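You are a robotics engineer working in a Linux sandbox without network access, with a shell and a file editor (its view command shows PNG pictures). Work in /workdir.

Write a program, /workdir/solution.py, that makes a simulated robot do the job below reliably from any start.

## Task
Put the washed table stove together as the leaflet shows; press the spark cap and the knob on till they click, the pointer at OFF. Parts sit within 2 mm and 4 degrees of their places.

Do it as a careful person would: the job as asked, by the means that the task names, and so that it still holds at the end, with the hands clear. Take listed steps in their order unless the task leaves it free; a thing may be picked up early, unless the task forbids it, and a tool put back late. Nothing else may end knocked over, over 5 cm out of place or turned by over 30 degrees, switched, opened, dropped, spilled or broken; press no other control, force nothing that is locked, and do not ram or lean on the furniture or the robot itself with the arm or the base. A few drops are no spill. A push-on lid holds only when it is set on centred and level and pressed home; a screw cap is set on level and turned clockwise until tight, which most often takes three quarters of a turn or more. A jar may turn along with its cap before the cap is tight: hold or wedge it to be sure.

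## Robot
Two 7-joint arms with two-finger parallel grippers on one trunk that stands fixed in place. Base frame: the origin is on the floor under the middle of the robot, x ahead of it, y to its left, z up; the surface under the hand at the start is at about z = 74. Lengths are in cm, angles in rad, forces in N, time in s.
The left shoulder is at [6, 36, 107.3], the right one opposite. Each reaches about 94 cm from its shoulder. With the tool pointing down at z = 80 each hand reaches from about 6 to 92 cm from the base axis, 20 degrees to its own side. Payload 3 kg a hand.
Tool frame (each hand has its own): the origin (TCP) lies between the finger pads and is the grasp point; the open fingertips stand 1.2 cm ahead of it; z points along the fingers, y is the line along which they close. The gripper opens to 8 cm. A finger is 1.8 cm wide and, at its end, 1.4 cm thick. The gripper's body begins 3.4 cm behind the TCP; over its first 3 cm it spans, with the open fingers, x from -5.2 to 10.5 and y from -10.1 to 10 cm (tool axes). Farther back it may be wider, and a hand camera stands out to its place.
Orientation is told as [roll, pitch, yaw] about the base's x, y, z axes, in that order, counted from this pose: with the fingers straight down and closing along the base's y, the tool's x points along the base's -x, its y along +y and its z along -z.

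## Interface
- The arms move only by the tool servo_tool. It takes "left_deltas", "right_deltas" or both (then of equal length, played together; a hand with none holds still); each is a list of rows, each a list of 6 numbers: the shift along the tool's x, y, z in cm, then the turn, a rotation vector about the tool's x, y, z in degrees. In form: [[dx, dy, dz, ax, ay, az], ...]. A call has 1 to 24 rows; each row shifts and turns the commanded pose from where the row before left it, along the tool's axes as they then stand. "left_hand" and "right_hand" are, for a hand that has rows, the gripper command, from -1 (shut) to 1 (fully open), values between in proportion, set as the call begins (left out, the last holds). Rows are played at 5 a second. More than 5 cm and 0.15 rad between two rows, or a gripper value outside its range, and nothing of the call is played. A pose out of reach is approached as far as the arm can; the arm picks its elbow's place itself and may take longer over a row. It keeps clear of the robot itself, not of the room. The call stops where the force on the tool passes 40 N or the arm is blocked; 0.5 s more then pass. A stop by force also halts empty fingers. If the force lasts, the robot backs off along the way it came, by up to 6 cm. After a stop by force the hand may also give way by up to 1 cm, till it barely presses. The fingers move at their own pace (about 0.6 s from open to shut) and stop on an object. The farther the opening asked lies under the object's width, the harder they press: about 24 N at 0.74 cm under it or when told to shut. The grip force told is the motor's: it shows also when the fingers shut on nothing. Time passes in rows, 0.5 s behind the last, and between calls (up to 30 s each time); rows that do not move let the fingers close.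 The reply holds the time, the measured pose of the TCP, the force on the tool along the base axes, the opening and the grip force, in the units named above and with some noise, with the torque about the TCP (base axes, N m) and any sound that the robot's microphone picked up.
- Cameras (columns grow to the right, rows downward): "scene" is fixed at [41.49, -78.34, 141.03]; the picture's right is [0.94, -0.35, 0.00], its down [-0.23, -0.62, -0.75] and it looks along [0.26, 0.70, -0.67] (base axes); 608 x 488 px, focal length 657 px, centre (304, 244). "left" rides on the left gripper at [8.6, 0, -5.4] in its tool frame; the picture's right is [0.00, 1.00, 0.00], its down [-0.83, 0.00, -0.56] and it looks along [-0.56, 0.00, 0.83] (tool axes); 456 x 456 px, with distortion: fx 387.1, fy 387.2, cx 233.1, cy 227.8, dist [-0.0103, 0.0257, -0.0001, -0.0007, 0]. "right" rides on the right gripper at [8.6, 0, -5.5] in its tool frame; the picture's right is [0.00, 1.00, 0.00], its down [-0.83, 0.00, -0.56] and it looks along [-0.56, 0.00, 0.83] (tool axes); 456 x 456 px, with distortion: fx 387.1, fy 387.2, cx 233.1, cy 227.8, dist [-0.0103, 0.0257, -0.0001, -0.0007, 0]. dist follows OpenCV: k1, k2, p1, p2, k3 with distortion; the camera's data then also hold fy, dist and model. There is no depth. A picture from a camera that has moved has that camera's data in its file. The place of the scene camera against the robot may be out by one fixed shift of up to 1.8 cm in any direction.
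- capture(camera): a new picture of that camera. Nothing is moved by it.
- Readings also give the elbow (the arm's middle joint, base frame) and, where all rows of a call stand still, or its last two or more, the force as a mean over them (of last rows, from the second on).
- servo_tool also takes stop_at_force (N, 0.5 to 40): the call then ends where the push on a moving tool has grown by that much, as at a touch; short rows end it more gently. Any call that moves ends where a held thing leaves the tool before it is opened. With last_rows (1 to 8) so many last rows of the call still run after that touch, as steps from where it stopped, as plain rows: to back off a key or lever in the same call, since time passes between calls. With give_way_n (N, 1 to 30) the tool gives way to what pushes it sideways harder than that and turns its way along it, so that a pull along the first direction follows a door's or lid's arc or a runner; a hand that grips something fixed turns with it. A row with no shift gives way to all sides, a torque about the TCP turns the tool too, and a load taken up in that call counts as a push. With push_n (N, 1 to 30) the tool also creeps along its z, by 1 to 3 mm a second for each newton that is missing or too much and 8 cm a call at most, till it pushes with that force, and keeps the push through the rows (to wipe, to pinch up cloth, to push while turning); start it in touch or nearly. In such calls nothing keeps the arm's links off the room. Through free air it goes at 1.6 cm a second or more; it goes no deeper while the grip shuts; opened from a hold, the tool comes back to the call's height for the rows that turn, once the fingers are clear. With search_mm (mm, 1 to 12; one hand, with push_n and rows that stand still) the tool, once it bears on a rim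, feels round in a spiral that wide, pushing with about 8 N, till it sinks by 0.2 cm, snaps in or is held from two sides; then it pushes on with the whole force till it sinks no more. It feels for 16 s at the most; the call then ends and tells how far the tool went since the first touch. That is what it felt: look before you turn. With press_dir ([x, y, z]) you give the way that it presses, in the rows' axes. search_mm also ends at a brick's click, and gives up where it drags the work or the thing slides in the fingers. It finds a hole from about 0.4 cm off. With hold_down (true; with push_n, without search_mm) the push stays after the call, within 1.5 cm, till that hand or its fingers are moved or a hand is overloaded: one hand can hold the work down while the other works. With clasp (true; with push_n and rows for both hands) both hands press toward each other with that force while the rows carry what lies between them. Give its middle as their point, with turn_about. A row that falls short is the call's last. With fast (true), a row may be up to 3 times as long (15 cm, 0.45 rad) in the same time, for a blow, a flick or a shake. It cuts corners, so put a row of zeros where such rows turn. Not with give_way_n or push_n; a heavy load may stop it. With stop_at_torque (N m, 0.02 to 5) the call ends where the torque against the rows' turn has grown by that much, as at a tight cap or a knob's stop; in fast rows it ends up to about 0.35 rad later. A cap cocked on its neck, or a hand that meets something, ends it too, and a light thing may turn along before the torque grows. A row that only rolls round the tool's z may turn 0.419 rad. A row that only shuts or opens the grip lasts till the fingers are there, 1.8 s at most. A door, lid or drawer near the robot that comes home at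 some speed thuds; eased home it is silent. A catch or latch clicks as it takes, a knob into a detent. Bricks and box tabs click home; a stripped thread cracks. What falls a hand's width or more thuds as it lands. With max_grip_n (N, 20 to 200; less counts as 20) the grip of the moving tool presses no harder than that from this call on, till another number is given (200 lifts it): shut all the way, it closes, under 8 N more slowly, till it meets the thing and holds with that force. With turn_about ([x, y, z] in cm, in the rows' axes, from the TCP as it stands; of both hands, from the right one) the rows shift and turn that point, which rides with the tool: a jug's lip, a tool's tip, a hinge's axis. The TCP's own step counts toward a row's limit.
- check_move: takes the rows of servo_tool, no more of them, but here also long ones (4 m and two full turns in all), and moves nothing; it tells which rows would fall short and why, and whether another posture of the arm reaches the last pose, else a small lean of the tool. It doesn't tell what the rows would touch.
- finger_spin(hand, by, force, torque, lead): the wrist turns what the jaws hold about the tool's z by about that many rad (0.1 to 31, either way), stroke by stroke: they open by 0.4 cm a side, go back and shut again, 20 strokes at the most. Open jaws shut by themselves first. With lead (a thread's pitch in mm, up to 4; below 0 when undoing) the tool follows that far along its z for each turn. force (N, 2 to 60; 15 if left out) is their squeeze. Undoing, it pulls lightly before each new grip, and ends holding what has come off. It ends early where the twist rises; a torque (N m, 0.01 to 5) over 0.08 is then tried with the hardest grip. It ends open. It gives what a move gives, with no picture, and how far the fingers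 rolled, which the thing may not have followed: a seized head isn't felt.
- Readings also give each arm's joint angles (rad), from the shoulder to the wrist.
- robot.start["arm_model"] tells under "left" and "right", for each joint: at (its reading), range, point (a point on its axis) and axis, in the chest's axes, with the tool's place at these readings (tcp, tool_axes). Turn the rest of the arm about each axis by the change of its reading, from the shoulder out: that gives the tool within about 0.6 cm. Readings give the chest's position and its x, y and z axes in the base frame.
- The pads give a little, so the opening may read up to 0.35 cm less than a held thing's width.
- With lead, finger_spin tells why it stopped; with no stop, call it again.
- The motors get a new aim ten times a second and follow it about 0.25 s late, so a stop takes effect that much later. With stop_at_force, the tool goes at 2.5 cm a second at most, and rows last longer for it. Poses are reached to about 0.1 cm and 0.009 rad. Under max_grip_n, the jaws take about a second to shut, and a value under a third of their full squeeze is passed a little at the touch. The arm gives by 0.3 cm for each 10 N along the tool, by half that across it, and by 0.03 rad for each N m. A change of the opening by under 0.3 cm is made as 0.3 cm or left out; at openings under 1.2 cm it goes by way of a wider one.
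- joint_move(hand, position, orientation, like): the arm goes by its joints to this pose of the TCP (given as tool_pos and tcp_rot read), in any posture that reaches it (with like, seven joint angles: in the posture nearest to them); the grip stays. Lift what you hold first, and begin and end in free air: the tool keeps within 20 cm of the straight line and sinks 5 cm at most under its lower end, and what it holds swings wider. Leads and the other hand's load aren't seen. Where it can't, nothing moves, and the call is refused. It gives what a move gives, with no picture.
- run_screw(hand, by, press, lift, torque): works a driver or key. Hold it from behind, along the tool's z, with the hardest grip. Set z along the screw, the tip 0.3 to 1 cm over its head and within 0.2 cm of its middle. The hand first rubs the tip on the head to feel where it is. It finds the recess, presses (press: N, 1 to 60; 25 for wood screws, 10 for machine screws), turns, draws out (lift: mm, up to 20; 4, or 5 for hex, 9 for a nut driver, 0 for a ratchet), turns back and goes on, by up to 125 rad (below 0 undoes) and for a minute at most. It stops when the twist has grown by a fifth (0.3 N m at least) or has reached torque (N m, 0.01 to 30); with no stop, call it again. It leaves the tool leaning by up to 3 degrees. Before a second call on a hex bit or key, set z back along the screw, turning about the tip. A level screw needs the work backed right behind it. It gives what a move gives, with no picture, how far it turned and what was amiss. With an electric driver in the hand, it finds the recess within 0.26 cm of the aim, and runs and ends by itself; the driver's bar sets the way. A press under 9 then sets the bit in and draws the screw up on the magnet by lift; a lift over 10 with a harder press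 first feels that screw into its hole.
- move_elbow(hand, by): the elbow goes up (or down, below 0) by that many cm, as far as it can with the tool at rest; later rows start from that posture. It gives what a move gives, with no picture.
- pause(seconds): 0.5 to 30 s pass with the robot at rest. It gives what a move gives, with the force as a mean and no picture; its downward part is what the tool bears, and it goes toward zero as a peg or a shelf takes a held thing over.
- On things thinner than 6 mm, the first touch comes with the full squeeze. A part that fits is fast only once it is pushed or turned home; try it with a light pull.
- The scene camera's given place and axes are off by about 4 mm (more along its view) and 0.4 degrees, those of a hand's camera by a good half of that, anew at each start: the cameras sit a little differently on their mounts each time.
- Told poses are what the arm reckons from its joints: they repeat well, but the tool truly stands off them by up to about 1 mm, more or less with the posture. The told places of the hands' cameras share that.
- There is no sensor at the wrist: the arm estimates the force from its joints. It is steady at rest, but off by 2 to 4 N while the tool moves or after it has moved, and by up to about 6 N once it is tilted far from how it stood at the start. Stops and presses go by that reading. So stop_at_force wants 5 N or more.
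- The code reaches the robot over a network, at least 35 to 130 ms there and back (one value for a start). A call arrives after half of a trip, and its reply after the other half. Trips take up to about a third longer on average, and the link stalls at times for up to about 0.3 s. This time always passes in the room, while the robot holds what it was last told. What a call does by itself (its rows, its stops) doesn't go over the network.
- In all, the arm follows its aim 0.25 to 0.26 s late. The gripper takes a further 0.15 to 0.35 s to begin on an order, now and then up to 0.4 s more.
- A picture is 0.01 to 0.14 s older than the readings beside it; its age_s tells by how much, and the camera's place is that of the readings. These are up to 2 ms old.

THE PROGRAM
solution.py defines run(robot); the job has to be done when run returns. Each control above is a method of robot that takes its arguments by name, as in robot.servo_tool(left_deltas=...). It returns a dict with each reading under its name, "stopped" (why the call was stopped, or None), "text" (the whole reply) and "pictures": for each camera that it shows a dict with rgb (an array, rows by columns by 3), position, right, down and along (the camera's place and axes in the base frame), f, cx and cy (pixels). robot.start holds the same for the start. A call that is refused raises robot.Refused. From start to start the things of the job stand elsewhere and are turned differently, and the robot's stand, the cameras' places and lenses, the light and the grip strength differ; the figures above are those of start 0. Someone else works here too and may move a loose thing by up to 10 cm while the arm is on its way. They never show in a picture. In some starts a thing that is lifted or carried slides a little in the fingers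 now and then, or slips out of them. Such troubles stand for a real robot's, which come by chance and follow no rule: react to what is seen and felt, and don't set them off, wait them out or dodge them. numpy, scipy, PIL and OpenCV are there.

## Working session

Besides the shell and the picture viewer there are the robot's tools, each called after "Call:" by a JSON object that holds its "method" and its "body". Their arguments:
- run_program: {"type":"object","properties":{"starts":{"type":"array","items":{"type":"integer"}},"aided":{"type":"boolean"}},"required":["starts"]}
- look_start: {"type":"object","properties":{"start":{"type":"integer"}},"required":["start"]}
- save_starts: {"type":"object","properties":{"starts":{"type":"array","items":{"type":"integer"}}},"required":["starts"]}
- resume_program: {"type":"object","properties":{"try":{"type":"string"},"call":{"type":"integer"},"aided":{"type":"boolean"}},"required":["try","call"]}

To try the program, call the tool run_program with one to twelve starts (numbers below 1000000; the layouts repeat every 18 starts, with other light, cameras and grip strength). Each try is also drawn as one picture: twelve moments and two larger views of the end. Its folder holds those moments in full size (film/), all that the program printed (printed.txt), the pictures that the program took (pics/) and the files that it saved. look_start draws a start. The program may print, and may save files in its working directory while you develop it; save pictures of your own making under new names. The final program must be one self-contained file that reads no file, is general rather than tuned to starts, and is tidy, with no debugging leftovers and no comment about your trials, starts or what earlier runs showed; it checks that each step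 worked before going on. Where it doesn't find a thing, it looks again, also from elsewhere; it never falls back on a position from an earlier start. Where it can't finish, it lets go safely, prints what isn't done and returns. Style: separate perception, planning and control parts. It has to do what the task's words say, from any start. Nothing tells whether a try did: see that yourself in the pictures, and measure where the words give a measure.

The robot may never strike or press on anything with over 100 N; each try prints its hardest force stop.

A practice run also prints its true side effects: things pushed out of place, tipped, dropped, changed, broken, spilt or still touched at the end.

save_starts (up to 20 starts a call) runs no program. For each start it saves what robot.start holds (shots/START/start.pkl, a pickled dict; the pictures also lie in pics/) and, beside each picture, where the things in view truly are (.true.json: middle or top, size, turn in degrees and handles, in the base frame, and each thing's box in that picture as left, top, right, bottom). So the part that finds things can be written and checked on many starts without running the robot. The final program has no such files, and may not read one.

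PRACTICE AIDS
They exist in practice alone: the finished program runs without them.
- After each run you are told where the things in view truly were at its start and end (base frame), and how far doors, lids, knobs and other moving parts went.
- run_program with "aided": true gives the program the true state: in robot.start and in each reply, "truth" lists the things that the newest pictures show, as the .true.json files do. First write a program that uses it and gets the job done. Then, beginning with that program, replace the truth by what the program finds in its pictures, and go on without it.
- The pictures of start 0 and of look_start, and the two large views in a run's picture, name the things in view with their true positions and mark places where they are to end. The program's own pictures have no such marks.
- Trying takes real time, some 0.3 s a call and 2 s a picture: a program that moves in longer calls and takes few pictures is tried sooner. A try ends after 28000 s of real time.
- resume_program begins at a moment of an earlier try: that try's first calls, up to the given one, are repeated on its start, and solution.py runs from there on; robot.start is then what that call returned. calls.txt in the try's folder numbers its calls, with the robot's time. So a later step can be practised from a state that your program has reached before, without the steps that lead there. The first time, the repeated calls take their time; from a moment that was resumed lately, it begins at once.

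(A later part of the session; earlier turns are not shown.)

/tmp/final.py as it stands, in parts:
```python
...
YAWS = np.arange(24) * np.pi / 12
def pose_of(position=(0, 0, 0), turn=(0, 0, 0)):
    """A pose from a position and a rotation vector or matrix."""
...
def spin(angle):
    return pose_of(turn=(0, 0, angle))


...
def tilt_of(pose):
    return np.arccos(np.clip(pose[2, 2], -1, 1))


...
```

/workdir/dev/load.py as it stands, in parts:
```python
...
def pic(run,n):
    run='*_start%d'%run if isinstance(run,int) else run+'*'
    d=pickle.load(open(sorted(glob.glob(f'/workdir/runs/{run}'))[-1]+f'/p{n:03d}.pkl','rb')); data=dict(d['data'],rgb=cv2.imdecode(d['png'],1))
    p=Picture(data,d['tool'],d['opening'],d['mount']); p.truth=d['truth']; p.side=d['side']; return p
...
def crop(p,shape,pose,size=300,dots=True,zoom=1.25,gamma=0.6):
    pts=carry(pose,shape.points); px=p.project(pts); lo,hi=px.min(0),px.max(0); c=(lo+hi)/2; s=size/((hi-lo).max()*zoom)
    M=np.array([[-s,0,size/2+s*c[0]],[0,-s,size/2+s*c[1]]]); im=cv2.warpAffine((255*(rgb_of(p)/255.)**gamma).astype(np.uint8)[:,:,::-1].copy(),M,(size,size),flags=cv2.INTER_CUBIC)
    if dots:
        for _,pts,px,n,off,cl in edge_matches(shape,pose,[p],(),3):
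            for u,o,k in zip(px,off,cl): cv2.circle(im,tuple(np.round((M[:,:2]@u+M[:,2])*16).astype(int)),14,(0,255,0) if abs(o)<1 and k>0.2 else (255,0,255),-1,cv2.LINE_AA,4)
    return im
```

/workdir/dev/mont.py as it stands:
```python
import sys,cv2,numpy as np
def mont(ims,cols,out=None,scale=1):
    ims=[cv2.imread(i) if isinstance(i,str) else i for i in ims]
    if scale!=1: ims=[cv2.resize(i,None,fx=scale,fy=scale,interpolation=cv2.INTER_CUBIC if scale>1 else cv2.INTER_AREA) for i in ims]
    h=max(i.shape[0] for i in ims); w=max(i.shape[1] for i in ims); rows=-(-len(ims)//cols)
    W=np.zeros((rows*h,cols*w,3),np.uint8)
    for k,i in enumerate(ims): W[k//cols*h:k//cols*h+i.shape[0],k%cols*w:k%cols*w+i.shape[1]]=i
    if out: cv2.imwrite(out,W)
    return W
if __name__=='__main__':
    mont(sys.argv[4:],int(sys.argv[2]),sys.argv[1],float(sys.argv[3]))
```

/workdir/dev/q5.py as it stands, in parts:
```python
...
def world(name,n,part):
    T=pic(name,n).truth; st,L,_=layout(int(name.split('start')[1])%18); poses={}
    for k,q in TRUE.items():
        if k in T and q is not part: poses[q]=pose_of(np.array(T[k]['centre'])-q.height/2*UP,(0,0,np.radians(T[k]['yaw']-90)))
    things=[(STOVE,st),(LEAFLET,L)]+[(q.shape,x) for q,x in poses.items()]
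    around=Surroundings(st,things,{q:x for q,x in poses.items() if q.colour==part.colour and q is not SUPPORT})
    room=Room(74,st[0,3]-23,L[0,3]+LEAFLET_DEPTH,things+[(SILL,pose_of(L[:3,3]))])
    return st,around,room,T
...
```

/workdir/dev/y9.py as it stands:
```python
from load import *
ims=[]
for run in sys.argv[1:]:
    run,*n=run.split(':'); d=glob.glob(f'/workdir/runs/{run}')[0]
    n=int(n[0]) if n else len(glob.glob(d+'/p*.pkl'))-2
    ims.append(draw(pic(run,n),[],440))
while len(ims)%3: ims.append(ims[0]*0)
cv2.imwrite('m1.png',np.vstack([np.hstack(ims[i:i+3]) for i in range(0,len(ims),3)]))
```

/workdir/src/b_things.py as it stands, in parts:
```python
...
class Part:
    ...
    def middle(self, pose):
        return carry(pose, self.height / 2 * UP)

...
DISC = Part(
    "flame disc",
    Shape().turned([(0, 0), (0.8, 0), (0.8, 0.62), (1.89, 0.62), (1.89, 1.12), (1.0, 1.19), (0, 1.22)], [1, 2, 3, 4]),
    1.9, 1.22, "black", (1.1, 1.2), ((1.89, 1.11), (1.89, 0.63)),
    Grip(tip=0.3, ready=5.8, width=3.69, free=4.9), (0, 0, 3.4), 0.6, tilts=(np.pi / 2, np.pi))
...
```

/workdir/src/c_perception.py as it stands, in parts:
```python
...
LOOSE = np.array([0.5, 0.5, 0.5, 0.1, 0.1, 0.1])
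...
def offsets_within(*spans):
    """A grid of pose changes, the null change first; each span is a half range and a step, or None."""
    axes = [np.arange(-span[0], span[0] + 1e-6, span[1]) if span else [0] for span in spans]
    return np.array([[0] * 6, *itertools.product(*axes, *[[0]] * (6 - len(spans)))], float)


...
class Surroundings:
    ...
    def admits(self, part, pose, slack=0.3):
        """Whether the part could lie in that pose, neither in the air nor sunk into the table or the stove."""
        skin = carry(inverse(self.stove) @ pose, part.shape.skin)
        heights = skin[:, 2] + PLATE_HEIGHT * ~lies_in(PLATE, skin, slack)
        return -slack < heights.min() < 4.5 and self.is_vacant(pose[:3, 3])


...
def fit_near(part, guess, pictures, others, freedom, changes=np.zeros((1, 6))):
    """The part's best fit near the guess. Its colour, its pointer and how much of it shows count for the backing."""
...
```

Call:
{"method": "run_program", "body": {"starts": [235,236,238,239,240,241,242,243], "aided": true}}

```text
start 235: the program ran to its end; ended at 1377 s after 563 calls; force stops 0; side effects: none; picture: runs/037_start235/film.png
truly, at the start (base frame, cm): blue spill dish middle [65.4, -9.4, 74.7], turned -96.0 degrees; burner body middle [46.2, -7.7, 75.4], turned -87.0 degrees; small brass crown middle [45.2, 25.3, 75.0], turned -92.0 degrees; small flame disc middle [59.5, 47.0, 74.6], turned 96.0 degrees; large brass crown middle [47.5, -27.9, 74.7], turned -67.0 degrees; black flame ring middle [50.6, 36.5, 74.5], turned -34.0 degrees; pan support middle [73.9, 36.3, 77.0], turned 9.0 degrees; chrome bezel middle [48.2, -18.1, 74.3], turned 88.0 degrees; stove knob middle [67.9, -22.8, 75.1], turned 119.0 degrees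; red spark cap middle [51.4, 25.4, 74.8], turned -157.0 degrees; table stove middle [58.5, 11.0, 77.5], turned -90.0 degrees; steel katori bowl middle [37.8, -43.5, 75.4], turned 90.0 degrees; coconut cham-cham middle [51.8, -47.3, 75.5], turned -180.0 degrees; sweets plate middle [51.8, -50.0, 74.8], turned 90.0 degrees; coconut cham-cham middle [51.8, -52.8, 75.5], turned -180.0 degrees; press handle middle [49.8, 59.3, 74.8], turned -180.0 degrees
truly, at the end (base frame, cm): blue spill dish middle [60.9, 11.0, 79.7], turned -97.0 degrees; burner body middle [61.0, 11.0, 80.5], turned -43.0 degrees; small brass crown middle [61.0, 11.0, 82.0], turned -2.0 degrees; small flame disc middle [61.0, 11.0, 83.0], turned 156.0 degrees; large brass crown middle [60.9, 11.0, 81.4], turned 83.0 degrees; black flame ring middle [61.0, 11.0, 82.1], turned -72.0 degrees; pan support middle [61.0, 10.9, 82.0], turned 0.0 degrees; chrome bezel middle [49.3, 5.8, 79.3], turned 103.0 degrees; stove knob middle [49.2, 5.8, 80.9], turned -89.0 degrees; red spark cap middle [49.0, 16.8, 80.1], turned -121.0 degrees; steel katori bowl middle [37.8, -43.5, 75.4], turned 90.0 degrees; steel katori bowl middle [37.8, -54.5, 75.4], turned 90.0 degrees; table stove middle [58.5, 11.0, 77.5], turned -90.0 degrees; coconut cham-cham middle [51.8, -47.3, 75.5], turned -180.0 degrees; coconut cham-cham middle [51.8, -52.8, 75.5], turned -180.0 degrees; sweets plate middle [51.8, -50.0, 74.8], turned 90.0 degrees
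The stove is put together.

start 236: the program ran to its end; ended at 1112 s after 510 calls; force stops 1, the hardest at 48 N; side effects: none; picture: runs/037_start236/film.png
truly, at the start (base frame, cm): blue spill dish middle [68.8, -24.5, 74.7], turned -95.0 degrees; burner body middle [52.8, -24.6, 75.4], turned -177.0 degrees; small brass crown middle [63.7, 11.3, 75.0], turned 64.0 degrees; small flame disc middle [52.8, 12.2, 74.6], turned -124.0 degrees; large brass crown middle [54.8, -38.6, 74.7], turned 96.0 degrees; black flame ring middle [50.2, 28.3, 74.5], turned -130.0 degrees; pan support middle [68.9, 28.8, 77.0], turned -20.0 degrees; chrome bezel middle [81.4, -40.7, 74.3], turned 92.0 degrees; stove knob middle [73.0, -36.2, 75.1], turned 12.0 degrees; red spark cap middle [46.4, 4.4, 74.8], turned -104.0 degrees; table stove middle [63.5, -4.0, 77.5], turned -90.0 degrees; coconut cham-cham middle [56.8, -62.2, 75.5], turned -180.0 degrees; steel katori bowl middle [42.8, -58.5, 75.4], turned 90.0 degrees; stove leaflet middle [85.5, -12.0, 88.7], turned -88.0 degrees; sweets plate middle [56.8, -65.0, 74.8], turned 90.0 degrees; coconut cham-cham middle [56.8, -67.7, 75.5], turned -180.0 degrees
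truly, at the end (base frame, cm): blue spill dish middle [66.0, -3.9, 79.7], turned -95.0 degrees; burner body middle [66.0, -4.0, 80.5], turned 136.0 degrees; small brass crown middle [66.0, -4.0, 82.0], turned 155.0 degrees; small flame disc middle [66.0, -4.0, 83.0], turned -94.0 degrees; large brass crown middle [66.1, -4.0, 81.4], turned -18.0 degrees; black flame ring middle [66.0, -4.0, 82.1], turned -167.0 degrees; pan support middle [66.0, -3.9, 82.0], turned -90.0 degrees; chrome bezel middle [54.1, -9.2, 79.3], turned 76.0 degrees; stove knob middle [54.2, -9.2, 80.9], turned -89.0 degrees; red spark cap middle [54.0, 1.8, 80.1], turned -143.0 degrees; steel noodle bowl middle [41.8, 45.3, 75.4], turned -90.0 degrees; table stove middle [63.5, -4.0, 77.5], turned -90.0 degrees; press handle middle [54.8, 44.3, 74.8], turned -180.0 degrees; stove leaflet middle [85.5, -12.0, 88.7], turned -88.0 degrees
The stove is put together.

start 238: the program ran to its end; ended at 1250 s after 530 calls; force stops 0; side effects: none; picture: runs/037_start238/film.png
truly, at the start (base frame, cm): blue spill dish middle [73.1, -19.9, 74.7], turned -90.0 degrees; burner body middle [57.1, -16.7, 75.4], turned 157.0 degrees; small brass crown middle [60.2, 37.0, 75.0], turned 60.0 degrees; small flame disc middle [58.8, 15.9, 74.6], turned -95.0 degrees; large brass crown middle [58.6, -32.1, 74.7], turned 151.0 degrees; black flame ring middle [56.5, 28.5, 74.5], turned 89.0 degrees; pan support middle [74.9, 23.4, 77.0], turned -90.0 degrees; chrome bezel middle [72.0, -39.6, 74.3], turned -84.0 degrees; stove knob middle [81.8, -32.7, 75.1], turned -34.0 degrees; red spark cap middle [76.3, 34.8, 74.8], turned -112.0 degrees; table stove middle [68.5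, 1.0, 77.5], turned -90.0 degrees; steel katori bowl middle [47.8, -53.5, 75.4], turned 90.0 degrees; stove leaflet middle [91.8, -4.5, 88.7], turned -89.0 degrees
truly, at the end (base frame, cm): blue spill dish middle [71.0, 1.0, 79.7], turned -91.0 degrees; burner body middle [71.1, 1.0, 80.5], turned 167.0 degrees; small brass crown middle [71.0, 1.0, 82.0], turned 105.0 degrees; small flame disc middle [71.1, 1.0, 83.0], turned -91.0 degrees; large brass crown middle [71.1, 1.0, 81.4], turned -167.0 degrees; black flame ring middle [70.9, 1.0, 82.7], turned -117.0 degrees; pan support middle [71.0, 1.0, 82.0], turned -90.0 degrees; chrome bezel middle [59.2, -4.2, 79.3], turned -106.0 degrees; stove knob middle [59.2, -4.2, 80.9], turned -90.0 degrees; red spark cap middle [59.0, 6.8, 80.1], turned -157.0 degrees; steel katori bowl middle [47.8, -53.5, 75.4], turned 90.0 degrees; table stove middle [68.5, 1.0, 77.5], turned -90.0 degrees; steel katori bowl middle [47.8, -64.5, 75.4], turned 90.0 degrees; coconut cham-cham middle [61.8, -57.3, 75.5], turned -180.0 degrees; stove leaflet middle [91.8, -4.5, 88.7], turned -89.0 degrees; sweets plate middle [61.8, -60.0, 74.8], turned 90.0 degrees
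The stove is put together.

start 239: the program ran to its end; ended at 764 s after 369 calls; force stops 0; side effects: none; picture: runs/037_start239/film.png
truly, at the start (base frame, cm): blue spill dish middle [62.7, -10.3, 74.7], turned -89.0 degrees; burner body middle [47.8, -10.9, 75.4], turned -17.0 degrees; small brass crown middle [52.1, 31.5, 75.0], turned 126.0 degrees; small flame disc middle [46.0, 31.4, 74.6], turned 101.0 degrees; large brass crown middle [47.5, -24.4, 74.7], turned -124.0 degrees; black flame ring middle [47.5, 41.9, 74.5], turned -173.0 degrees; pan support middle [70.3, 38.2, 77.0], turned -95.0 degrees; chrome bezel middle [58.7, -23.5, 74.3], turned -109.0 degrees; stove knob middle [71.4, -22.2, 75.1], turned -74.0 degrees; red spark cap middle [58.4, 43.4, 74.8], turned -33.0 degrees; table stove middle [58.5, 11.0, 77.5], turned -90.0 degrees; stove leaflet middle [80.3, 4.7, 88.7], turned -88.0 degrees; press handle middle [49.8, 59.3, 74.8], turned -180.0 degrees; steel katori bowl middle [37.8, -43.5, 75.4], turned 90.0 degrees; coconut cham-cham middle [51.8, -47.2, 75.5], turned -180.0 degrees
truly, at the end (base frame, cm): blue spill dish middle [61.0, 11.1, 79.7], turned -88.0 degrees; burner body middle [61.0, 11.1, 80.5], turned 26.0 degrees; small brass crown middle [61.0, 11.0, 82.0], turned 172.0 degrees; small flame disc middle [61.0, 10.9, 83.0], turned -31.0 degrees; large brass crown middle [61.0, 11.0, 81.4], turned -93.0 degrees; black flame ring middle [61.0, 11.0, 82.1], turned 169.0 degrees; pan support middle [61.0, 11.1, 82.0], turned -180.0 degrees; chrome bezel middle [49.2, 5.8, 79.3], turned -64.0 degrees; stove knob middle [49.2, 5.8, 80.9], turned -90.0 degrees; red spark cap middle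 [49.0, 16.8, 80.1], turned -78.0 degrees; steel katori bowl middle [37.8, -43.5, 75.4], turned 90.0 degrees; steel katori bowl middle [37.8, -54.5, 75.4], turned 90.0 degrees; table stove middle [58.5, 11.0, 77.5], turned -90.0 degrees; coconut cham-cham middle [51.8, -47.2, 75.5], turned -180.0 degrees; coconut cham-cham middle [51.8, -52.7, 75.5], turned -180.0 degrees; sweets plate middle [51.8, -50.0, 74.8], turned 90.0 degrees
The stove is put together.

start 240: the program ran to its end; ended at 738 s after 300 calls; force stops 0; side effects: none; picture: runs/037_start240/film.png
truly, at the start (base frame, cm): blue spill dish middle [68.9, -20.8, 74.7], turned -97.0 degrees; burner body middle [54.6, -19.4, 75.4], turned -68.0 degrees; small brass crown middle [56.8, 18.5, 75.0], turned -86.0 degrees; small flame disc middle [50.2, 16.7, 74.6], turned -138.0 degrees; large brass crown middle [52.6, -32.6, 74.7], turned -69.0 degrees; black flame ring middle [54.5, 28.7, 74.5], turned -73.0 degrees; pan support middle [73.2, 26.7, 77.0], turned -14.0 degrees; chrome bezel middle [63.2, -39.5, 74.3], turned -144.0 degrees; stove knob middle [73.7, -35.2, 75.1], turned 82.0 degrees; red spark cap middle [46.6, 0.6, 74.8], turned 19.0 degrees; table stove middle [63.5, 1.0, 77.5], turned -90.0 degrees; steel katori bowl middle [42.8, -53.5, 75.4], turned 90.0 degrees; sweets plate middle [56.8, -60.0, 74.8], turned 90.0 degrees; stove leaflet middle [85.0, -10.3, 88.7], turned -89.0 degrees; press handle middle [54.8, 49.3, 74.8], turned -180.0 degrees
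truly, at the end (base frame, cm): blue spill dish middle [65.9, 1.1, 79.7], turned -85.0 degrees; burner body middle [65.9, 1.0, 80.5], turned -83.0 degrees; small brass crown middle [65.9, 1.1, 82.0], turned 102.0 degrees; small flame disc middle [62.0, 4.3, 80.6], turned -145.0 degrees; large brass crown middle [52.6, -32.6, 74.7], turned -69.0 degrees; black flame ring middle [54.5, 28.7, 74.5], turned -73.0 degrees; pan support middle [73.2, 26.7, 77.0], turned -14.0 degrees; chrome bezel middle [63.2, -39.5, 74.3], turned -144.0 degrees; stove knob middle [73.7, -35.2, 75.1], turned 82.0 degrees; red spark cap middle [46.6, 0.6, 74.8], turned 19.0 degrees; steel katori bowl middle [42.8, -53.5, 75.4], turned 90.0 degrees; table stove middle [63.5, 1.0, 77.5], turned -90.0 degrees; steel katori bowl middle [42.8, -64.5, 75.4], turned 90.0 degrees; coconut cham-cham middle [56.8, -57.2, 75.5], turned -180.0 degrees; sweets plate middle [56.8, -60.0, 74.8], turned 90.0 degrees; coconut cham-cham middle [56.8, -62.7, 75.5], turned -180.0 degrees
Stopped: no hand can get at the flame disc
Not done: flame disc (not fitted); large crown (not fitted); flame ring (not fitted); pan support (not fitted); bezel (not fitted); spark cap (not fitted); knob (not fitted)

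start 241: the program ran to its end; ended at 1219 s after 524 calls; force stops 0; side effects: none; picture: runs/037_start241/film.png
truly, at the start (base frame, cm): blue spill dish middle [74.8, -16.1, 74.7], turned -91.0 degrees; burner body middle [59.7, -15.2, 75.4], turned 81.0 degrees; small brass crown middle [65.7, 27.0, 75.0], turned -97.0 degrees; small flame disc middle [67.1, 42.5, 74.6], turned 117.0 degrees; large brass crown middle [57.5, -28.1, 74.7], turned 76.0 degrees; black flame ring middle [56.0, 30.6, 74.5], turned -167.0 degrees; pan support middle [83.4, 32.8, 77.0], turned 155.0 degrees; chrome bezel middle [67.8, -31.3, 74.3], turned 105.0 degrees; stove knob middle [81.7, -29.2, 75.1], turned 51.0 degrees; red spark cap middle [56.2, 21.5, 74.8], turned 92.0 degrees; table stove middle [68.5, 6.0, 77.5], turned -90.0 degrees; steel katori bowl middle [47.8, -48.5, 75.4], turned 90.0 degrees; coconut cham-cham middle [61.8, -52.2, 75.5], turned -180.0 degrees; stove leaflet middle [90.3, -2.9, 88.7], turned -88.0 degrees; sweets plate middle [61.8, -55.0, 74.8], turned 90.0 degrees; coconut cham-cham middle [61.8, -57.7, 75.5], turned -180.0 degrees
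truly, at the end (base frame, cm): blue spill dish middle [70.9, 5.9, 79.7], turned -90.0 degrees; burner body middle [71.0, 6.0, 80.5], turned 96.0 degrees; small brass crown middle [70.9, 6.0, 82.0], turned -52.0 degrees; small flame disc middle [71.0, 6.0, 83.0], turned 118.0 degrees; large brass crown middle [71.0, 6.0, 81.4], turned 82.0 degrees; black flame ring middle [71.0, 5.9, 82.1], turned -123.0 degrees; pan support middle [71.0, 6.0, 82.0], turned 90.0 degrees; chrome bezel middle [59.2, 0.9, 79.3], turned 104.0 degrees; stove knob middle [59.2, 0.8, 80.9], turned -90.0 degrees; red spark cap middle [59.0, 11.8, 80.1], turned 108.0 degrees; steel katori bowl middle [47.8, -48.5, 75.4], turned 90.0 degrees; table stove middle [68.5, 6.0, 77.5], turned -90.0 degrees; steel katori bowl middle [47.8, -59.5, 75.4], turned 90.0 degrees; coconut cham-cham middle [61.8, -52.2, 75.5], turned -180.0 degrees; sweets plate middle [61.8, -55.0, 74.8], turned 90.0 degrees; coconut cham-cham middle [61.8, -57.7, 75.5], turned -180.0 degrees
The stove is put together.

start 242: the program ran to its end; ended at 291 s after 138 calls; force stops 0; side effects: none; picture: runs/037_start242/film.png
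truly, at the start (base frame, cm): blue spill dish middle [58.6, -3.0, 74.7], turned -93.0 degrees; burner body middle [44.4, -2.8, 75.4], turned -85.0 degrees; small brass crown middle [69.6, 37.8, 75.0], turned -21.0 degrees; small flame disc middle [40.7, 35.3, 74.6], turned -124.0 degrees; large brass crown middle [40.4, -23.0, 74.7], turned -68.0 degrees; black flame ring middle [43.4, 56.4, 74.5], turned -166.0 degrees; pan support middle [56.6, 38.8, 77.0], turned -85.0 degrees; chrome bezel middle [40.8, -12.5, 74.3], turned 151.0 degrees; stove knob middle [61.3, -15.5, 75.1], turned -85.0 degrees; red spark cap middle [63.6, 51.8, 74.8], turned -173.0 degrees; stove leaflet middle [76.4, 8.0, 88.7], turned -90.0 degrees; table stove middle [53.5, 16.0, 77.5], turned -90.0 degrees; coconut cham-cham middle [46.8, -42.2, 75.5], turned -180.0 degrees
truly, at the end (base frame, cm): blue spill dish middle [55.9, 16.1, 79.7], turned -78.0 degrees; burner body middle [56.0, 16.0, 80.5], turned -56.0 degrees; small brass crown middle [56.0, 16.0, 82.0], turned 173.0 degrees; small flame disc middle [53.1, 20.2, 80.5], turned 168.0 degrees; large brass crown middle [40.4, -23.0, 74.7], turned -68.0 degrees; black flame ring middle [43.4, 56.4, 74.5], turned -166.0 degrees; pan support middle [56.6, 38.8, 77.0], turned -85.0 degrees; chrome bezel middle [40.8, -12.5, 74.3], turned 151.0 degrees; stove knob middle [61.3, -15.5, 75.1], turned -85.0 degrees; red spark cap middle [63.6, 51.8, 74.8], turned -173.0 degrees; steel katori bowl middle [32.8, -49.5, 75.4], turned 90.0 degrees; coconut cham-cham middle [46.8, -42.2, 75.5], turned -180.0 degrees; coconut cham-cham middle [46.8, -47.7, 75.5], turned -180.0 degrees; steel katori bowl middle [32.8, -38.5, 75.4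], turned 90.0 degrees; sweets plate middle [46.8, -45.0, 74.8], turned 90.0 degrees; table stove middle [53.5, 16.0, 77.5], turned -90.0 degrees
Stopped: no hand can get at the flame disc
Not done: flame disc (not fitted); large crown (not fitted); flame ring (not fitted); pan support (not fitted); bezel (not fitted); spark cap (not fitted); knob (not fitted)

start 243: the program ran to its end; ended at 1071 s after 454 calls; force stops 0; side effects: none; picture: runs/037_start243/film.png
truly, at the start (base frame, cm): blue spill dish middle [68.8, -15.8, 74.7], turned 173.0 degrees; burner body middle [53.6, -12.4, 75.4], turned -84.0 degrees; small brass crown middle [55.5, 24.0, 75.0], turned -161.0 degrees; small flame disc middle [48.2, 21.1, 74.6], turned -60.0 degrees; large brass crown middle [51.4, -24.7, 74.7], turned 130.0 degrees; black flame ring middle [59.0, 36.9, 74.5], turned -135.0 degrees; pan support middle [76.6, 31.9, 77.0], turned 11.0 degrees; chrome bezel middle [66.4, -29.8, 74.3], turned -1.0 degrees; stove knob middle [80.6, -29.0, 75.1], turned 102.0 degrees; red spark cap middle [47.3, 35.3, 74.8], turned -111.0 degrees; table stove middle [63.5, 6.0, 77.5], turned -90.0 degrees; stove leaflet middle [84.9, -0.3, 88.7], turned -90.0 degrees; steel katori bowl middle [42.8, -48.5, 75.4], turned 90.0 degrees; coconut cham-cham middle [56.8, -52.3, 75.5], turned -180.0 degrees; sweets plate middle [56.8, -55.0, 74.8], turned 90.0 degrees; press handle middle [54.8, 54.3, 74.8], turned -180.0 degrees
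truly, at the end (base frame, cm): blue spill dish middle [66.0, 6.1, 79.7], turned 171.0 degrees; burner body middle [66.0, 5.9, 80.5], turned -112.0 degrees; small brass crown middle [65.9, 6.0, 82.0], turned -102.0 degrees; small flame disc middle [66.0, 6.0, 83.0], turned -42.0 degrees; large brass crown middle [65.9, 6.0, 81.4], turned -158.0 degrees; black flame ring middle [65.9, 6.0, 82.1], turned -150.0 degrees; pan support middle [66.0, 6.1, 82.0], turned 0.0 degrees; chrome bezel middle [54.2, 0.8, 79.3], turned -32.0 degrees; red spark cap middle [54.0, 11.8, 80.1], turned -143.0 degrees; steel katori bowl middle [42.8, -48.5, 75.4], turned 90.0 degrees; table stove middle [63.5, 6.0, 77.5], turned -90.0 degrees; steel katori bowl middle [42.8, -59.5, 75.4], turned 90.0 degrees; coconut cham-cham middle [56.8, -52.3, 75.5], turned -180.0 degrees; sweets plate middle [56.8, -55.0, 74.8], turned 90.0 degrees; coconut cham-cham middle [56.8, -57.8, 75.5], turned -180.0 degrees; stove leaflet middle [84.9, -0.3, 88.7], turned -90.0 degrees
Stopped: no hand can get at the knob
Not done: knob (not fitted)
```

```bash
cd /workdir && grep -h "flame ring" runs/037_start238/notes.txt | cut -c1-200; for s in 240 242 243; do echo == $s; tail -n 14 runs/037_start$s/notes.txt | cut -c1-200; done; grep -B3 -A2 "reply.*40 N\|reply.*force" runs/037_start236/notes.txt | cut -c1-220 | head -20; cd dev; python3 y9.py 037_start238 037_start240 037_start242 037_start243
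```

```text
[590s c271 p66] faults flame ring {'not fitted'}
[590s c271 p66] plan flame ring left (array([0., 0., 0.]), np.float64(-4.440892098500626e-16))
[613s c277 p67] standing flame ring [56.437 28.612 73.986] 0.0 0.884 158
[623s c281 p67] grip flame ring [ 0.063 -0.042 -0.036] 1.86
[628s c283 p67] SABOTAGE release flame ring 0.606 [-5.431 10.413  8.854]
[637s c289 p67] lost flame ring [71.26  1.07 88.03] 3.52
[637s c290 p68] seated flame ring [-0.308 -0.355 -0.001] 0.0 0.399 145 anyhow [-0.165  0.361  0.077] 0.07 0.426
[642s c293 p69] seated flame ring [0.106 0.301 0.   ] 0.0 0.395 150 anyhow [ 0.245  0.183 -0.092] 0.1 0.414
[645s c295 p70] seated flame ring [ 0.218 -0.221 -0.001] -0.0 0.371 151 anyhow [ 0.337 -0.148 -0.194] 0.106 0.369
[649s c297 p71] seated flame ring [-0.307  0.325 -0.   ] -0.0 0.378 150 anyhow [-0.407  0.186  0.115] 0.097 0.48
[659s c302 p73] seated flame ring [-0.356 -0.214  0.   ] 0.0 0.398 147 anyhow [ 0.239  0.194 -0.074] 0.101 0.448
[659s c302 p73] faults flame ring {'not fitted'}
[664s c306 p75] dropped flame ring [69.812 -0.696 81.512] 0.29:0.23 1
[698s c308 p76] dropped flame ring  0
[733s c310 p77] dropped flame ring  0
[768s c314 p79] spotted flame ring [62.475 17.106 74.69 ] True
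[768s c314 p79] TRUTH flame ring ([65.5, 11.5, 86.7], 0) got (array([62.475, 17.106, 74.69 ]), 0) 106.0
[768s c314 p79] faults flame ring {'not fitted'}
[768s c314 p79] draw flame ring left (array([0., 0., 0.]), np.float64(1.3089969389957476)) [-8.  0.  0.]
[780s c317 p80] standing flame ring [62.415 17.215 74.123] 0.0 0.501 65
[796s c327 p80] faults flame ring {'not fitted'}
[796s c327 p80] plan flame ring left (array([0., 0., 0.]), np.float64(-0.7853981633974485))
[802s c330 p81] standing flame ring [54.855 17.593 74.06 ] 0.0 0.505 157
[813s c334 p81] grip flame ring [ 0.035  0.067 -0.03 ] 1.76
[814s c336 p82] held flame ring [ 0.019 -0.029  1.858] [ 0.001  0.006 -0.   ] 0.375 105 slid [-0.081 -0.037  2.388] [ 0.003 -0.     0.   ] 0.755
[818s c338 p83] held flame ring [-0.076 -0.037  2.385] [-0.001  0.001  0.   ] 0.686 110 slid [-0.076 -0.037  2.385] [-0.001  0.001  0.   ] 0.687
[825s c344 p83] set flame ring True [ 0.023 -0.021  0.039] [-0.005 -0.     0.005]
[829s c347 p84] seated flame ring [-0.009 -0.051  0.008] 0.0 0.609 150 anyhow [-0.036 -0.049  0.067] 0.002 0.629
[829s c347 p84] faults flame ring set()
[1245s c528 p118] seated flame ring [ 0.022 -0.037  0.003] 0.0 0.618 131 anyhow [ 0.008 -0.037  0.028] 0.003 0.611
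[1245s c528 p118] faults flame ring set()
== 240
[512s c227 p48] seated flame disc [-0.257  0.066  0.   ] 0.0 0.234 66 anyhow [ 0.03   0.505 -0.19 ] 0.097 0.396
[515s c229 p49] stove again [65.952  0.786 79.074] -0.001 0.496
[521s c232 p50] stove [-0.006  0.042  0.039] 0.001 0.747 324
[521s c232 p50] seated flame disc [-0.084  0.291 -0.   ] -0.0 0.279 66 anyhow [-1.073  0.16   0.347] 0.203 0.452
[521s c232 p50] faults flame disc {'not fitted'}
[526s c236 p52] dropped flame disc [61.967  4.56  80.118] 0.43:0.54 [62.146  4.44  80.5  ] 2.74:0.46 [65.943  1.036 82.141] 0.19:0.44 13
[542s c238 p53] dropped flame disc [61.976  4.543 80.117] 0.41:0.53 [62.132  4.434 80.528] 2.73:0.47 [62.135  4.44  80.521] 2.74:0.47 15
[559s c240 p54] dropped flame disc [61.977  4.524 80.138] 0.40:0.53 [62.127  4.416 80.559] 2.75:0.47 [62.126  4.415 80.557] 2.75:0.45 14
[698s c286 p68] unwind right [ 38.13 -45.17 101.82] [-2.534, 0.913, 2.281, 2.752, -0.703, 1.19, 0.29]
[722s c298 p72] dropped flame disc [61.976  4.541 80.126] 0.42:0.54 [62.139  4.41  80.575] 2.76:0.52 [62.134  4.414 80.579] 2.76:0.52 13
[722s c298 p72] TRUTH flame disc ([62.0, 4.3, 80.6], 155) got (array([61.976,  4.541, 80.126]), 24) 88.4
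[722s c298 p72] faults flame disc {'not fitted'}
[722s c298 p72] faults flame disc {'not fitted'}
[722s c298 p72] UNFINISHED no hand can get at the flame disc
== 242
[259s c123 p32] seated flame disc [-0.047 -0.011 -0.   ] 0.0 0.292 66 anyhow [-0.643  0.012 -0.062] 0.039 0.431
[262s c125 p33] stove [-0.026 -0.017  0.039] -0.001 0.807 321
[262s c125 p33] seated flame disc [0.15  0.184 0.   ] -0.0 0.297 66 anyhow [-1.194 -1.198  0.438] 0.074 0.571
[266s c127 p34] stove [-0.015 -0.013  0.03 ] 0.0 0.791 338
[266s c127 p34] seated flame disc [-0.008  0.033 -0.   ] 0.0 0.307 67 anyhow [-0.187  0.464 -0.227] 0.138 0.436
[269s c129 p35] stove again [56.05  15.959 79.097] 0.001 0.543
[275s c132 p36] stove [-0.043  0.018  0.018] 0.001 0.823 318
[275s c132 p36] seated flame disc [ 0.186 -0.172 -0.   ] -0.0 0.3 66 anyhow [-1.116  0.044  0.539] 0.234 0.391
[275s c132 p36] faults flame disc {'not fitted'}
[280s c136 p38] dropped flame disc [53.061 20.457 80.186] 0.39:0.65 [53.062 20.464 80.18 ] 0.39:0.65 [53.062 20.457 80.185] 0.39:0.64 12
[280s c136 p38] TRUTH flame disc ([53.1, 20.2, 80.5], 156) got (array([53.061, 20.457, 80.186]), 22) 5.0
[280s c136 p38] faults flame disc {'not fitted'}
[280s c136 p38] faults flame disc {'not fitted'}
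[280s c136 p38] UNFINISHED no hand can get at the flame disc
== 243
[923s c427 p96] dropped knob [ 43.509 -23.995  77.82 ] 0.53:-0.11 1
[937s c429 p97] dropped knob [ 42.974 -20.314  76.814] 0.19:-0.06 1
[950s c433 p99] dropped knob [67.541  1.5   81.089] 1.57:0.37 [67.324  0.987 81.089] 1.57:0.31 [67.445  1.31  81.026] 1.56:0.31 11
[966s c435 p100] dropped knob [65.134  0.901 81.051] 0.85:0.34 [65.846  0.372 81.089] 1.57:0.30 [69.04   2.039 81.089] 1.57:0.24 8
[983s c437 p101] dropped knob [61.029  2.248 81.089] 1.57:0.44 [79.295 -4.513 79.629] 0.45:0.35 [69.041  2.034 81.089] 1.57:0.34 11
[1000s c441 p103] dropped knob [ 81.384 -15.566  78.359] 0.44:0.26 [ 80.604 -15.953  76.931] 0.30:0.15 [ 80.569 -15.891  75.689] 0.21:0.13 4
[1012s c443 p104] dropped knob [ 80.181 -15.388  76.35 ] 0.59:0.29 [ 80.716 -15.023  75.37 ] 0.17:0.10 [ 80.664 -14.506  77.124] 0.41:0.07 4
[1024s c445 p105] dropped knob [ 81.089 -16.485  75.907] 0.41:0.08 [ 81.393 -15.686  77.975] 0.47:0.06 [ 80.919 -15.793  76.496] 0.19:0.03 4
[1037s c449 p107] dropped knob [ 89.044 -36.105  76.089] 1.57:0.40 1
[1049s c451 p108] dropped knob [ 80.176 -17.601  77.628] 1.31:0.56 [ 79.963 -17.531  76.784] 1.83:0.45 [ 79.975 -17.657  76.089] 1.57:0.34 8
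[1049s c451 p108] TRUTH knob ([59.7, -86.1, 76.0], 90) got (array([ 80.176, -17.601,  77.628]), 75) 162.5
[1049s c451 p108] faults knob {'not fitted'}
[1049s c451 p108] faults knob {'not fitted'}
[1049s c451 p108] UNFINISHED no hand can get at the knob
[631s c279 p70] faults flame ring {'not fitted'}
[631s c279 p70] plan flame ring left (array([0., 0., 0.]), np.float64(-0.26179938779915046))
[654s c284 p71] standing flame ring [53.624 23.075 74.205] 0.0 0.417 166
[659s c288 p71]   reply left [53.66 23.06 76.38] [0.9, 0.0, 2.8] 1.57 stopped in row 1 (left hand): the force on the tool passed its limit at 48 N (the readings are from after the stop); the commanded pose is now the mea
[659s c288 p71] grip flame ring [ 0.036 -0.015  0.275] 1.57
[660s c290 p72] held flame ring [ 0.029 -0.029  2.175] [-0.009 -0.009 -0.   ] 0.106 110 slid [-0.4    0.107  2.158] [-0.052 -0.1    0.003] 0.746
--
[672s c299 p74] seated flame ring [ 0.201 -0.106 -0.008] 0.0 0.677 151 anyhow [ 0.232 -0.106 -0.107] 0.002 0.796
[672s c299 p74] seated flame disc [ 0.005 -0.053 -0.002] 0.0 0.831 46 anyhow [ 0.033 -0.052 -0.064] 0.003 0.84
[672s c299 p74] faults flame ring {'off centre'}
[684s c306 p74]   reply left [66.05 -3.97 83.87] [1.0, 0.0, 2.5] 5.25 stopped in row 10 (left hand): the force on the tool changed by as much as was asked; the commanded pose now lies on the row's line, as far along as t
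[686s c308 p74] eased flame ring [-0.201  0.106 -0.   ] [-0.23   0.115 -0.159]
[687s c310 p75] stove [ 0.081 -0.02  -0.085] 0.001 0.817 262
```

View /workdir/dev/m1.png

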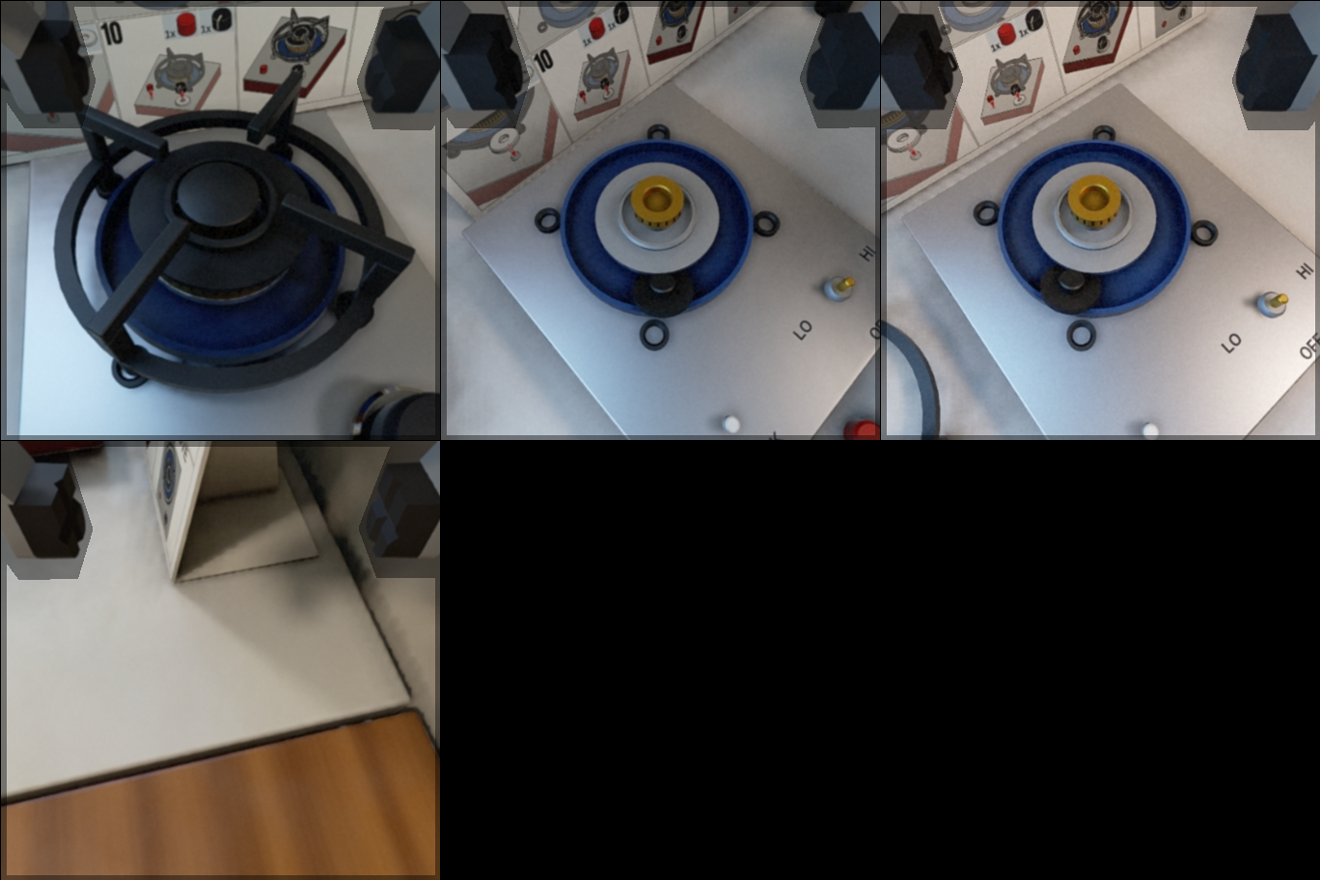

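```bash
cd /workdir && ls runs | cut -d_ -f1 | uniq -c | tr '\n' ' '; echo; for d in runs/02[2-7]* runs/033* runs/034*; do grep -q SABOTAGE $d/notes.txt && continue; grep -h " lost " $d/notes.txt | sed "s|^|$(basename $d) |" | cut -c1-100; done; cat dev/hook_flip.py
```

```text
      1 002       1 003       1 004       1 005       1 006       1 007       1 008       1 009       1 010       1 011       6 012       1 013       1 014       1 015       1 016       1 017       1 018       2 019      12 020       5 021       2 023       3 024       3 025       3 026      12 027       4 028       1 029       1 030       4 031       2 032      12 033      12 034       6 035       6 036       8 037 
026_start5 [111s c53 p17] lost spill dish [ 62.67 -16.72  78.29] 0.0
027_start54 [189s c98 p26] lost small crown [66.1  13.78 78.55] 0.0
027_start54 [229s c116 p31] lost small crown [65.96 13.58 87.29] 0.0
027_start54 [269s c134 p35] lost small crown [61.55 17.41 85.61] 0.0
027_start54 [320s c154 p38] lost small crown [ 56.95 -26.14  76.57] 0.0
027_start57 [184s c98 p25] lost small crown [70.35 19.14 87.68] 0.0
027_start63 [179s c93 p25] lost small crown [59.95 16.45 87.77] 0.0
027_start63 [245s c128 p32] lost small crown [63.4  19.72 87.61] 0.0
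027_start63 [432s c211 p47] lost flame disc [48.13 21.23 78.64] 0.0
027_start64 [419s c224 p49] lost bezel [53.38 -2.66 84.87] 0.0
033_start200 [583s c305 p58] lost knob [ 64.46 -23.98  86.28] 0.0
033_start201 [181s c93 p25] lost small crown [70.15 23.48 78.53] 0.0
033_start205 [504s c261 p51] lost bezel [ 67.75 -31.32  84.87] 0.0
033_start210 [226s c116 p28] lost flame disc [60.4  26.04 78.01] 0.0
033_start211 [398s c206 p46] lost bezel [53.98 -9.87 84.76] 0.0
034_start212 [296s c158 p39] lost flame ring [66.12  5.93 88.16] 3.48
034_start220 [227s c124 p31] lost flame disc [70.99  0.97 85.52] 0.0
034_start220 [535s c283 p57] lost knob [ 74.45 -23.41  86.46] 0.0
034_start221 [103s c52 p17] lost spill dish [ 62.67 -16.65  85.33] 0.0
034_start221 [478s c251 p55] lost spark cap [55.49 35.5  85.7 ] 0.0
034_start221 [608s c321 p68] lost knob [ 71.5  -22.18  85.06] 0.0
034_start222 [432s c225 p49] lost bezel [ 56.07 -11.03  84.79] 0.0
034_start223 [214s c112 p28] lost flame disc [67.08 42.48 78.07] 0.0


def _tip(self, part):
    global righting_lean
    pose, room = self.loose[part], self.room(part)
    middle, options = carry(pose, (part.height + part.grip.tip) / 2 * UP), []
    yaws = YAWS if not 0.5 < tilt_of(pose) < 3 else np.arctan2(pose[1, 2], pose[0, 2]) + np.array([0, np.pi])
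    for side, yaw, (lean, then) in itertools.product(self.reaches, yaws, (TURNING_OVER[::-1],) if part in (DISC, BEZEL) else (LEAN_LIMITS, LEAN_LIMITS[::-1])):
        tool = hand_pose(middle, yaw, lean)
        tool = raised(tool, max(part.lowest(pose) + 0.2 + fingertip_depth(lean) - middle[2], 0))
        in_hand = inverse(tool) @ pose
        options.append((self.reaches[side].effort(tool) + 50 * (np.pi - tilt_of(hand_pose(0, 0, then) @ in_hand)), (side, inverse(in_hand), then)))
    around = room.handling(part.shape, pose)
    choice = easiest(options, lambda c: crowding(around, pose @ c[1], part.grip.ready, hover_height(part)))[0]
    note("SABOTAGE", part.name, choice and (choice[0], self.reaches[choice[0]].attitude(pose @ choice[1])))
    if not choice: return
    arm = self.arms[choice[0]]
    if self.take(arm, part, choice[1]):
        keep = righting_lean; righting_lean = lambda part, in_hand: choice[2]
        try: arm.load and self.put_back(arm)
        finally: righting_lean = keep
        self.lose_sight(part, arm.pose[:3, 3], fallen=True)
    if self.missing: self.search()
    note("TIPPED", part.name, part.middle(self.loose[part]), tilt_of(self.loose[part]), [t for n, t in _state['truth'].items() if n.split()[-1] == part.name.split()[-1] and ('small' in n) == (part in (SMALL_CROWN, DISC))])


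_fit_part0 = Fitter.fit_part
def _fit_part(self, part):
    for _ in range(_TIPS.pop(part, 0)):
        if self.missing: self.search()
        if part in self.loose: _tip(self, part)
    _fit_part0(self, part)
Fitter.fit_part = _fit_part
_TIPS = {SMALL_CROWN: 1, DISC: 1, BEZEL: 1, CAP: 1, KNOB: 1}
```

```bash
cd /workdir/dev && cat > q6.py <<'E'
from q5 import *
import load
part=DISC
rows=[]
for name,n in (('037_start240',52),('037_start240',54),('037_start242',38),('036_start231',33)):
    st,around,room,T=world(name,n,part); pics=[pic(name,n),pic(name,n-1)]; t=T['small flame disc']; print(t)
    ims=[]
    for tilt in (t['tilt'],180-t['tilt']):
        best=[]
        for az in YAWS[::2]:
            pose=pose_of(t['centre'])@spin(az)@pose_of(turn=(0,np.radians(tilt),0))@pose_of((0,0,-0.61 if tilt>90 else -1.1))
            f=fit_near(part,pose,pics,around.things,LOOSE,offsets_within((0.3,0.15),(0.3,0.15),(0.3,0.3)))
            best.append((f.backing,az,f))
        best.sort(key=lambda b:-b[0])
        for b,az,f in best[:1]: print(name,n,round(b,2),round(az,2),part.middle(f.pose),round(tilt_of(f.pose),2),f.count,around.admits(part,f.pose))
        ims+=[crop(p,part.shape,best[0][2].pose,250,gamma=0.45) for p in pics]
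    rows.append(np.hstack(ims))
cv2.imwrite('m1.png',np.vstack(rows))
E
python3 q6.py
python3 - <<'E'
import pickle,glob
for d in sorted(glob.glob('/workdir/runs/03[5-7]*')):
    try: L=pickle.load(open(d+'/log.pkl','rb'))
    except Exception: continue
    mx={}
    for l in L:
        for n,t in l['truth'].items():
            if n in ('blue spill dish','burner body','large brass crown','black flame ring','pan support'): mx[n]=max(mx.get(n,0),t.get('tilt',0))
    print(d[-12:],{k.split()[-1]:v for k,v in mx.items() if v>10})
E
```

```text
{'name': 'small flame disc', 'centre': [62.0, 4.3, 80.6], 'size': [3.8, 3.8, 1.2], 'yaw': -145.0, 'tilt': 155, 'foot_top_z': [79.0, 82.1]}
037_start240 52 0.54 2.09 [62.14  4.44 80.51] 2.73 221 True
037_start240 52 0.62 5.76 [61.97  4.57 80.1 ] 0.43 110 True
{'name': 'small flame disc', 'centre': [62.0, 4.3, 80.6], 'size': [3.8, 3.8, 1.2], 'yaw': -145.0, 'tilt': 155, 'foot_top_z': [79.0, 82.1]}
037_start240 54 0.5 2.62 [62.12  4.42 80.52] 2.73 215 True
037_start240 54 0.6 5.76 [61.97  4.53 80.14] 0.42 105 True
{'name': 'small flame disc', 'centre': [53.1, 20.2, 80.5], 'size': [3.8, 3.8, 1.2], 'yaw': 168.0, 'tilt': 156, 'foot_top_z': [78.9, 82.2]}
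037_start242 38 0.66 1.57 [53.17 20.31 80.6 ] 2.75 220 True
037_start242 38 0.71 5.24 [53.06 20.47 80.16] 0.41 110 True
{'name': 'small flame disc', 'centre': [56.7, -0.4, 79.6], 'size': [3.8, 3.8, 1.2], 'yaw': 67.0, 'tilt': 180, 'foot_top_z': [79.0, 80.2]}
036_start231 33 0.79 4.19 [56.73 -0.26 79.73] 3.13 243 True
036_start231 33 0.95 5.76 [56.75 -0.28 79.1 ] 0.15 105 False
035_start230 {'dish': 25}
035_start231 {'ring': 62}
035_start232 {}
035_start233 {'body': 11}
035_start234 {'support': 27}
035_start235 {'dish': 24, 'body': 37}
036_start230 {'support': 27}
036_start231 {'body': 16, 'support': 33}
036_start235 {'ring': 39}
036_start236 {}
036_start237 {'support': 28}
036_start238 {'ring': 24}
037_start235 {'crown': 180}
037_start236 {'support': 34}
037_start238 {'ring': 180, 'support': 27}
037_start239 {'body': 12}
037_start240 {'dish': 25}
037_start241 {'support': 21}
037_start242 {}
037_start243 {}
```

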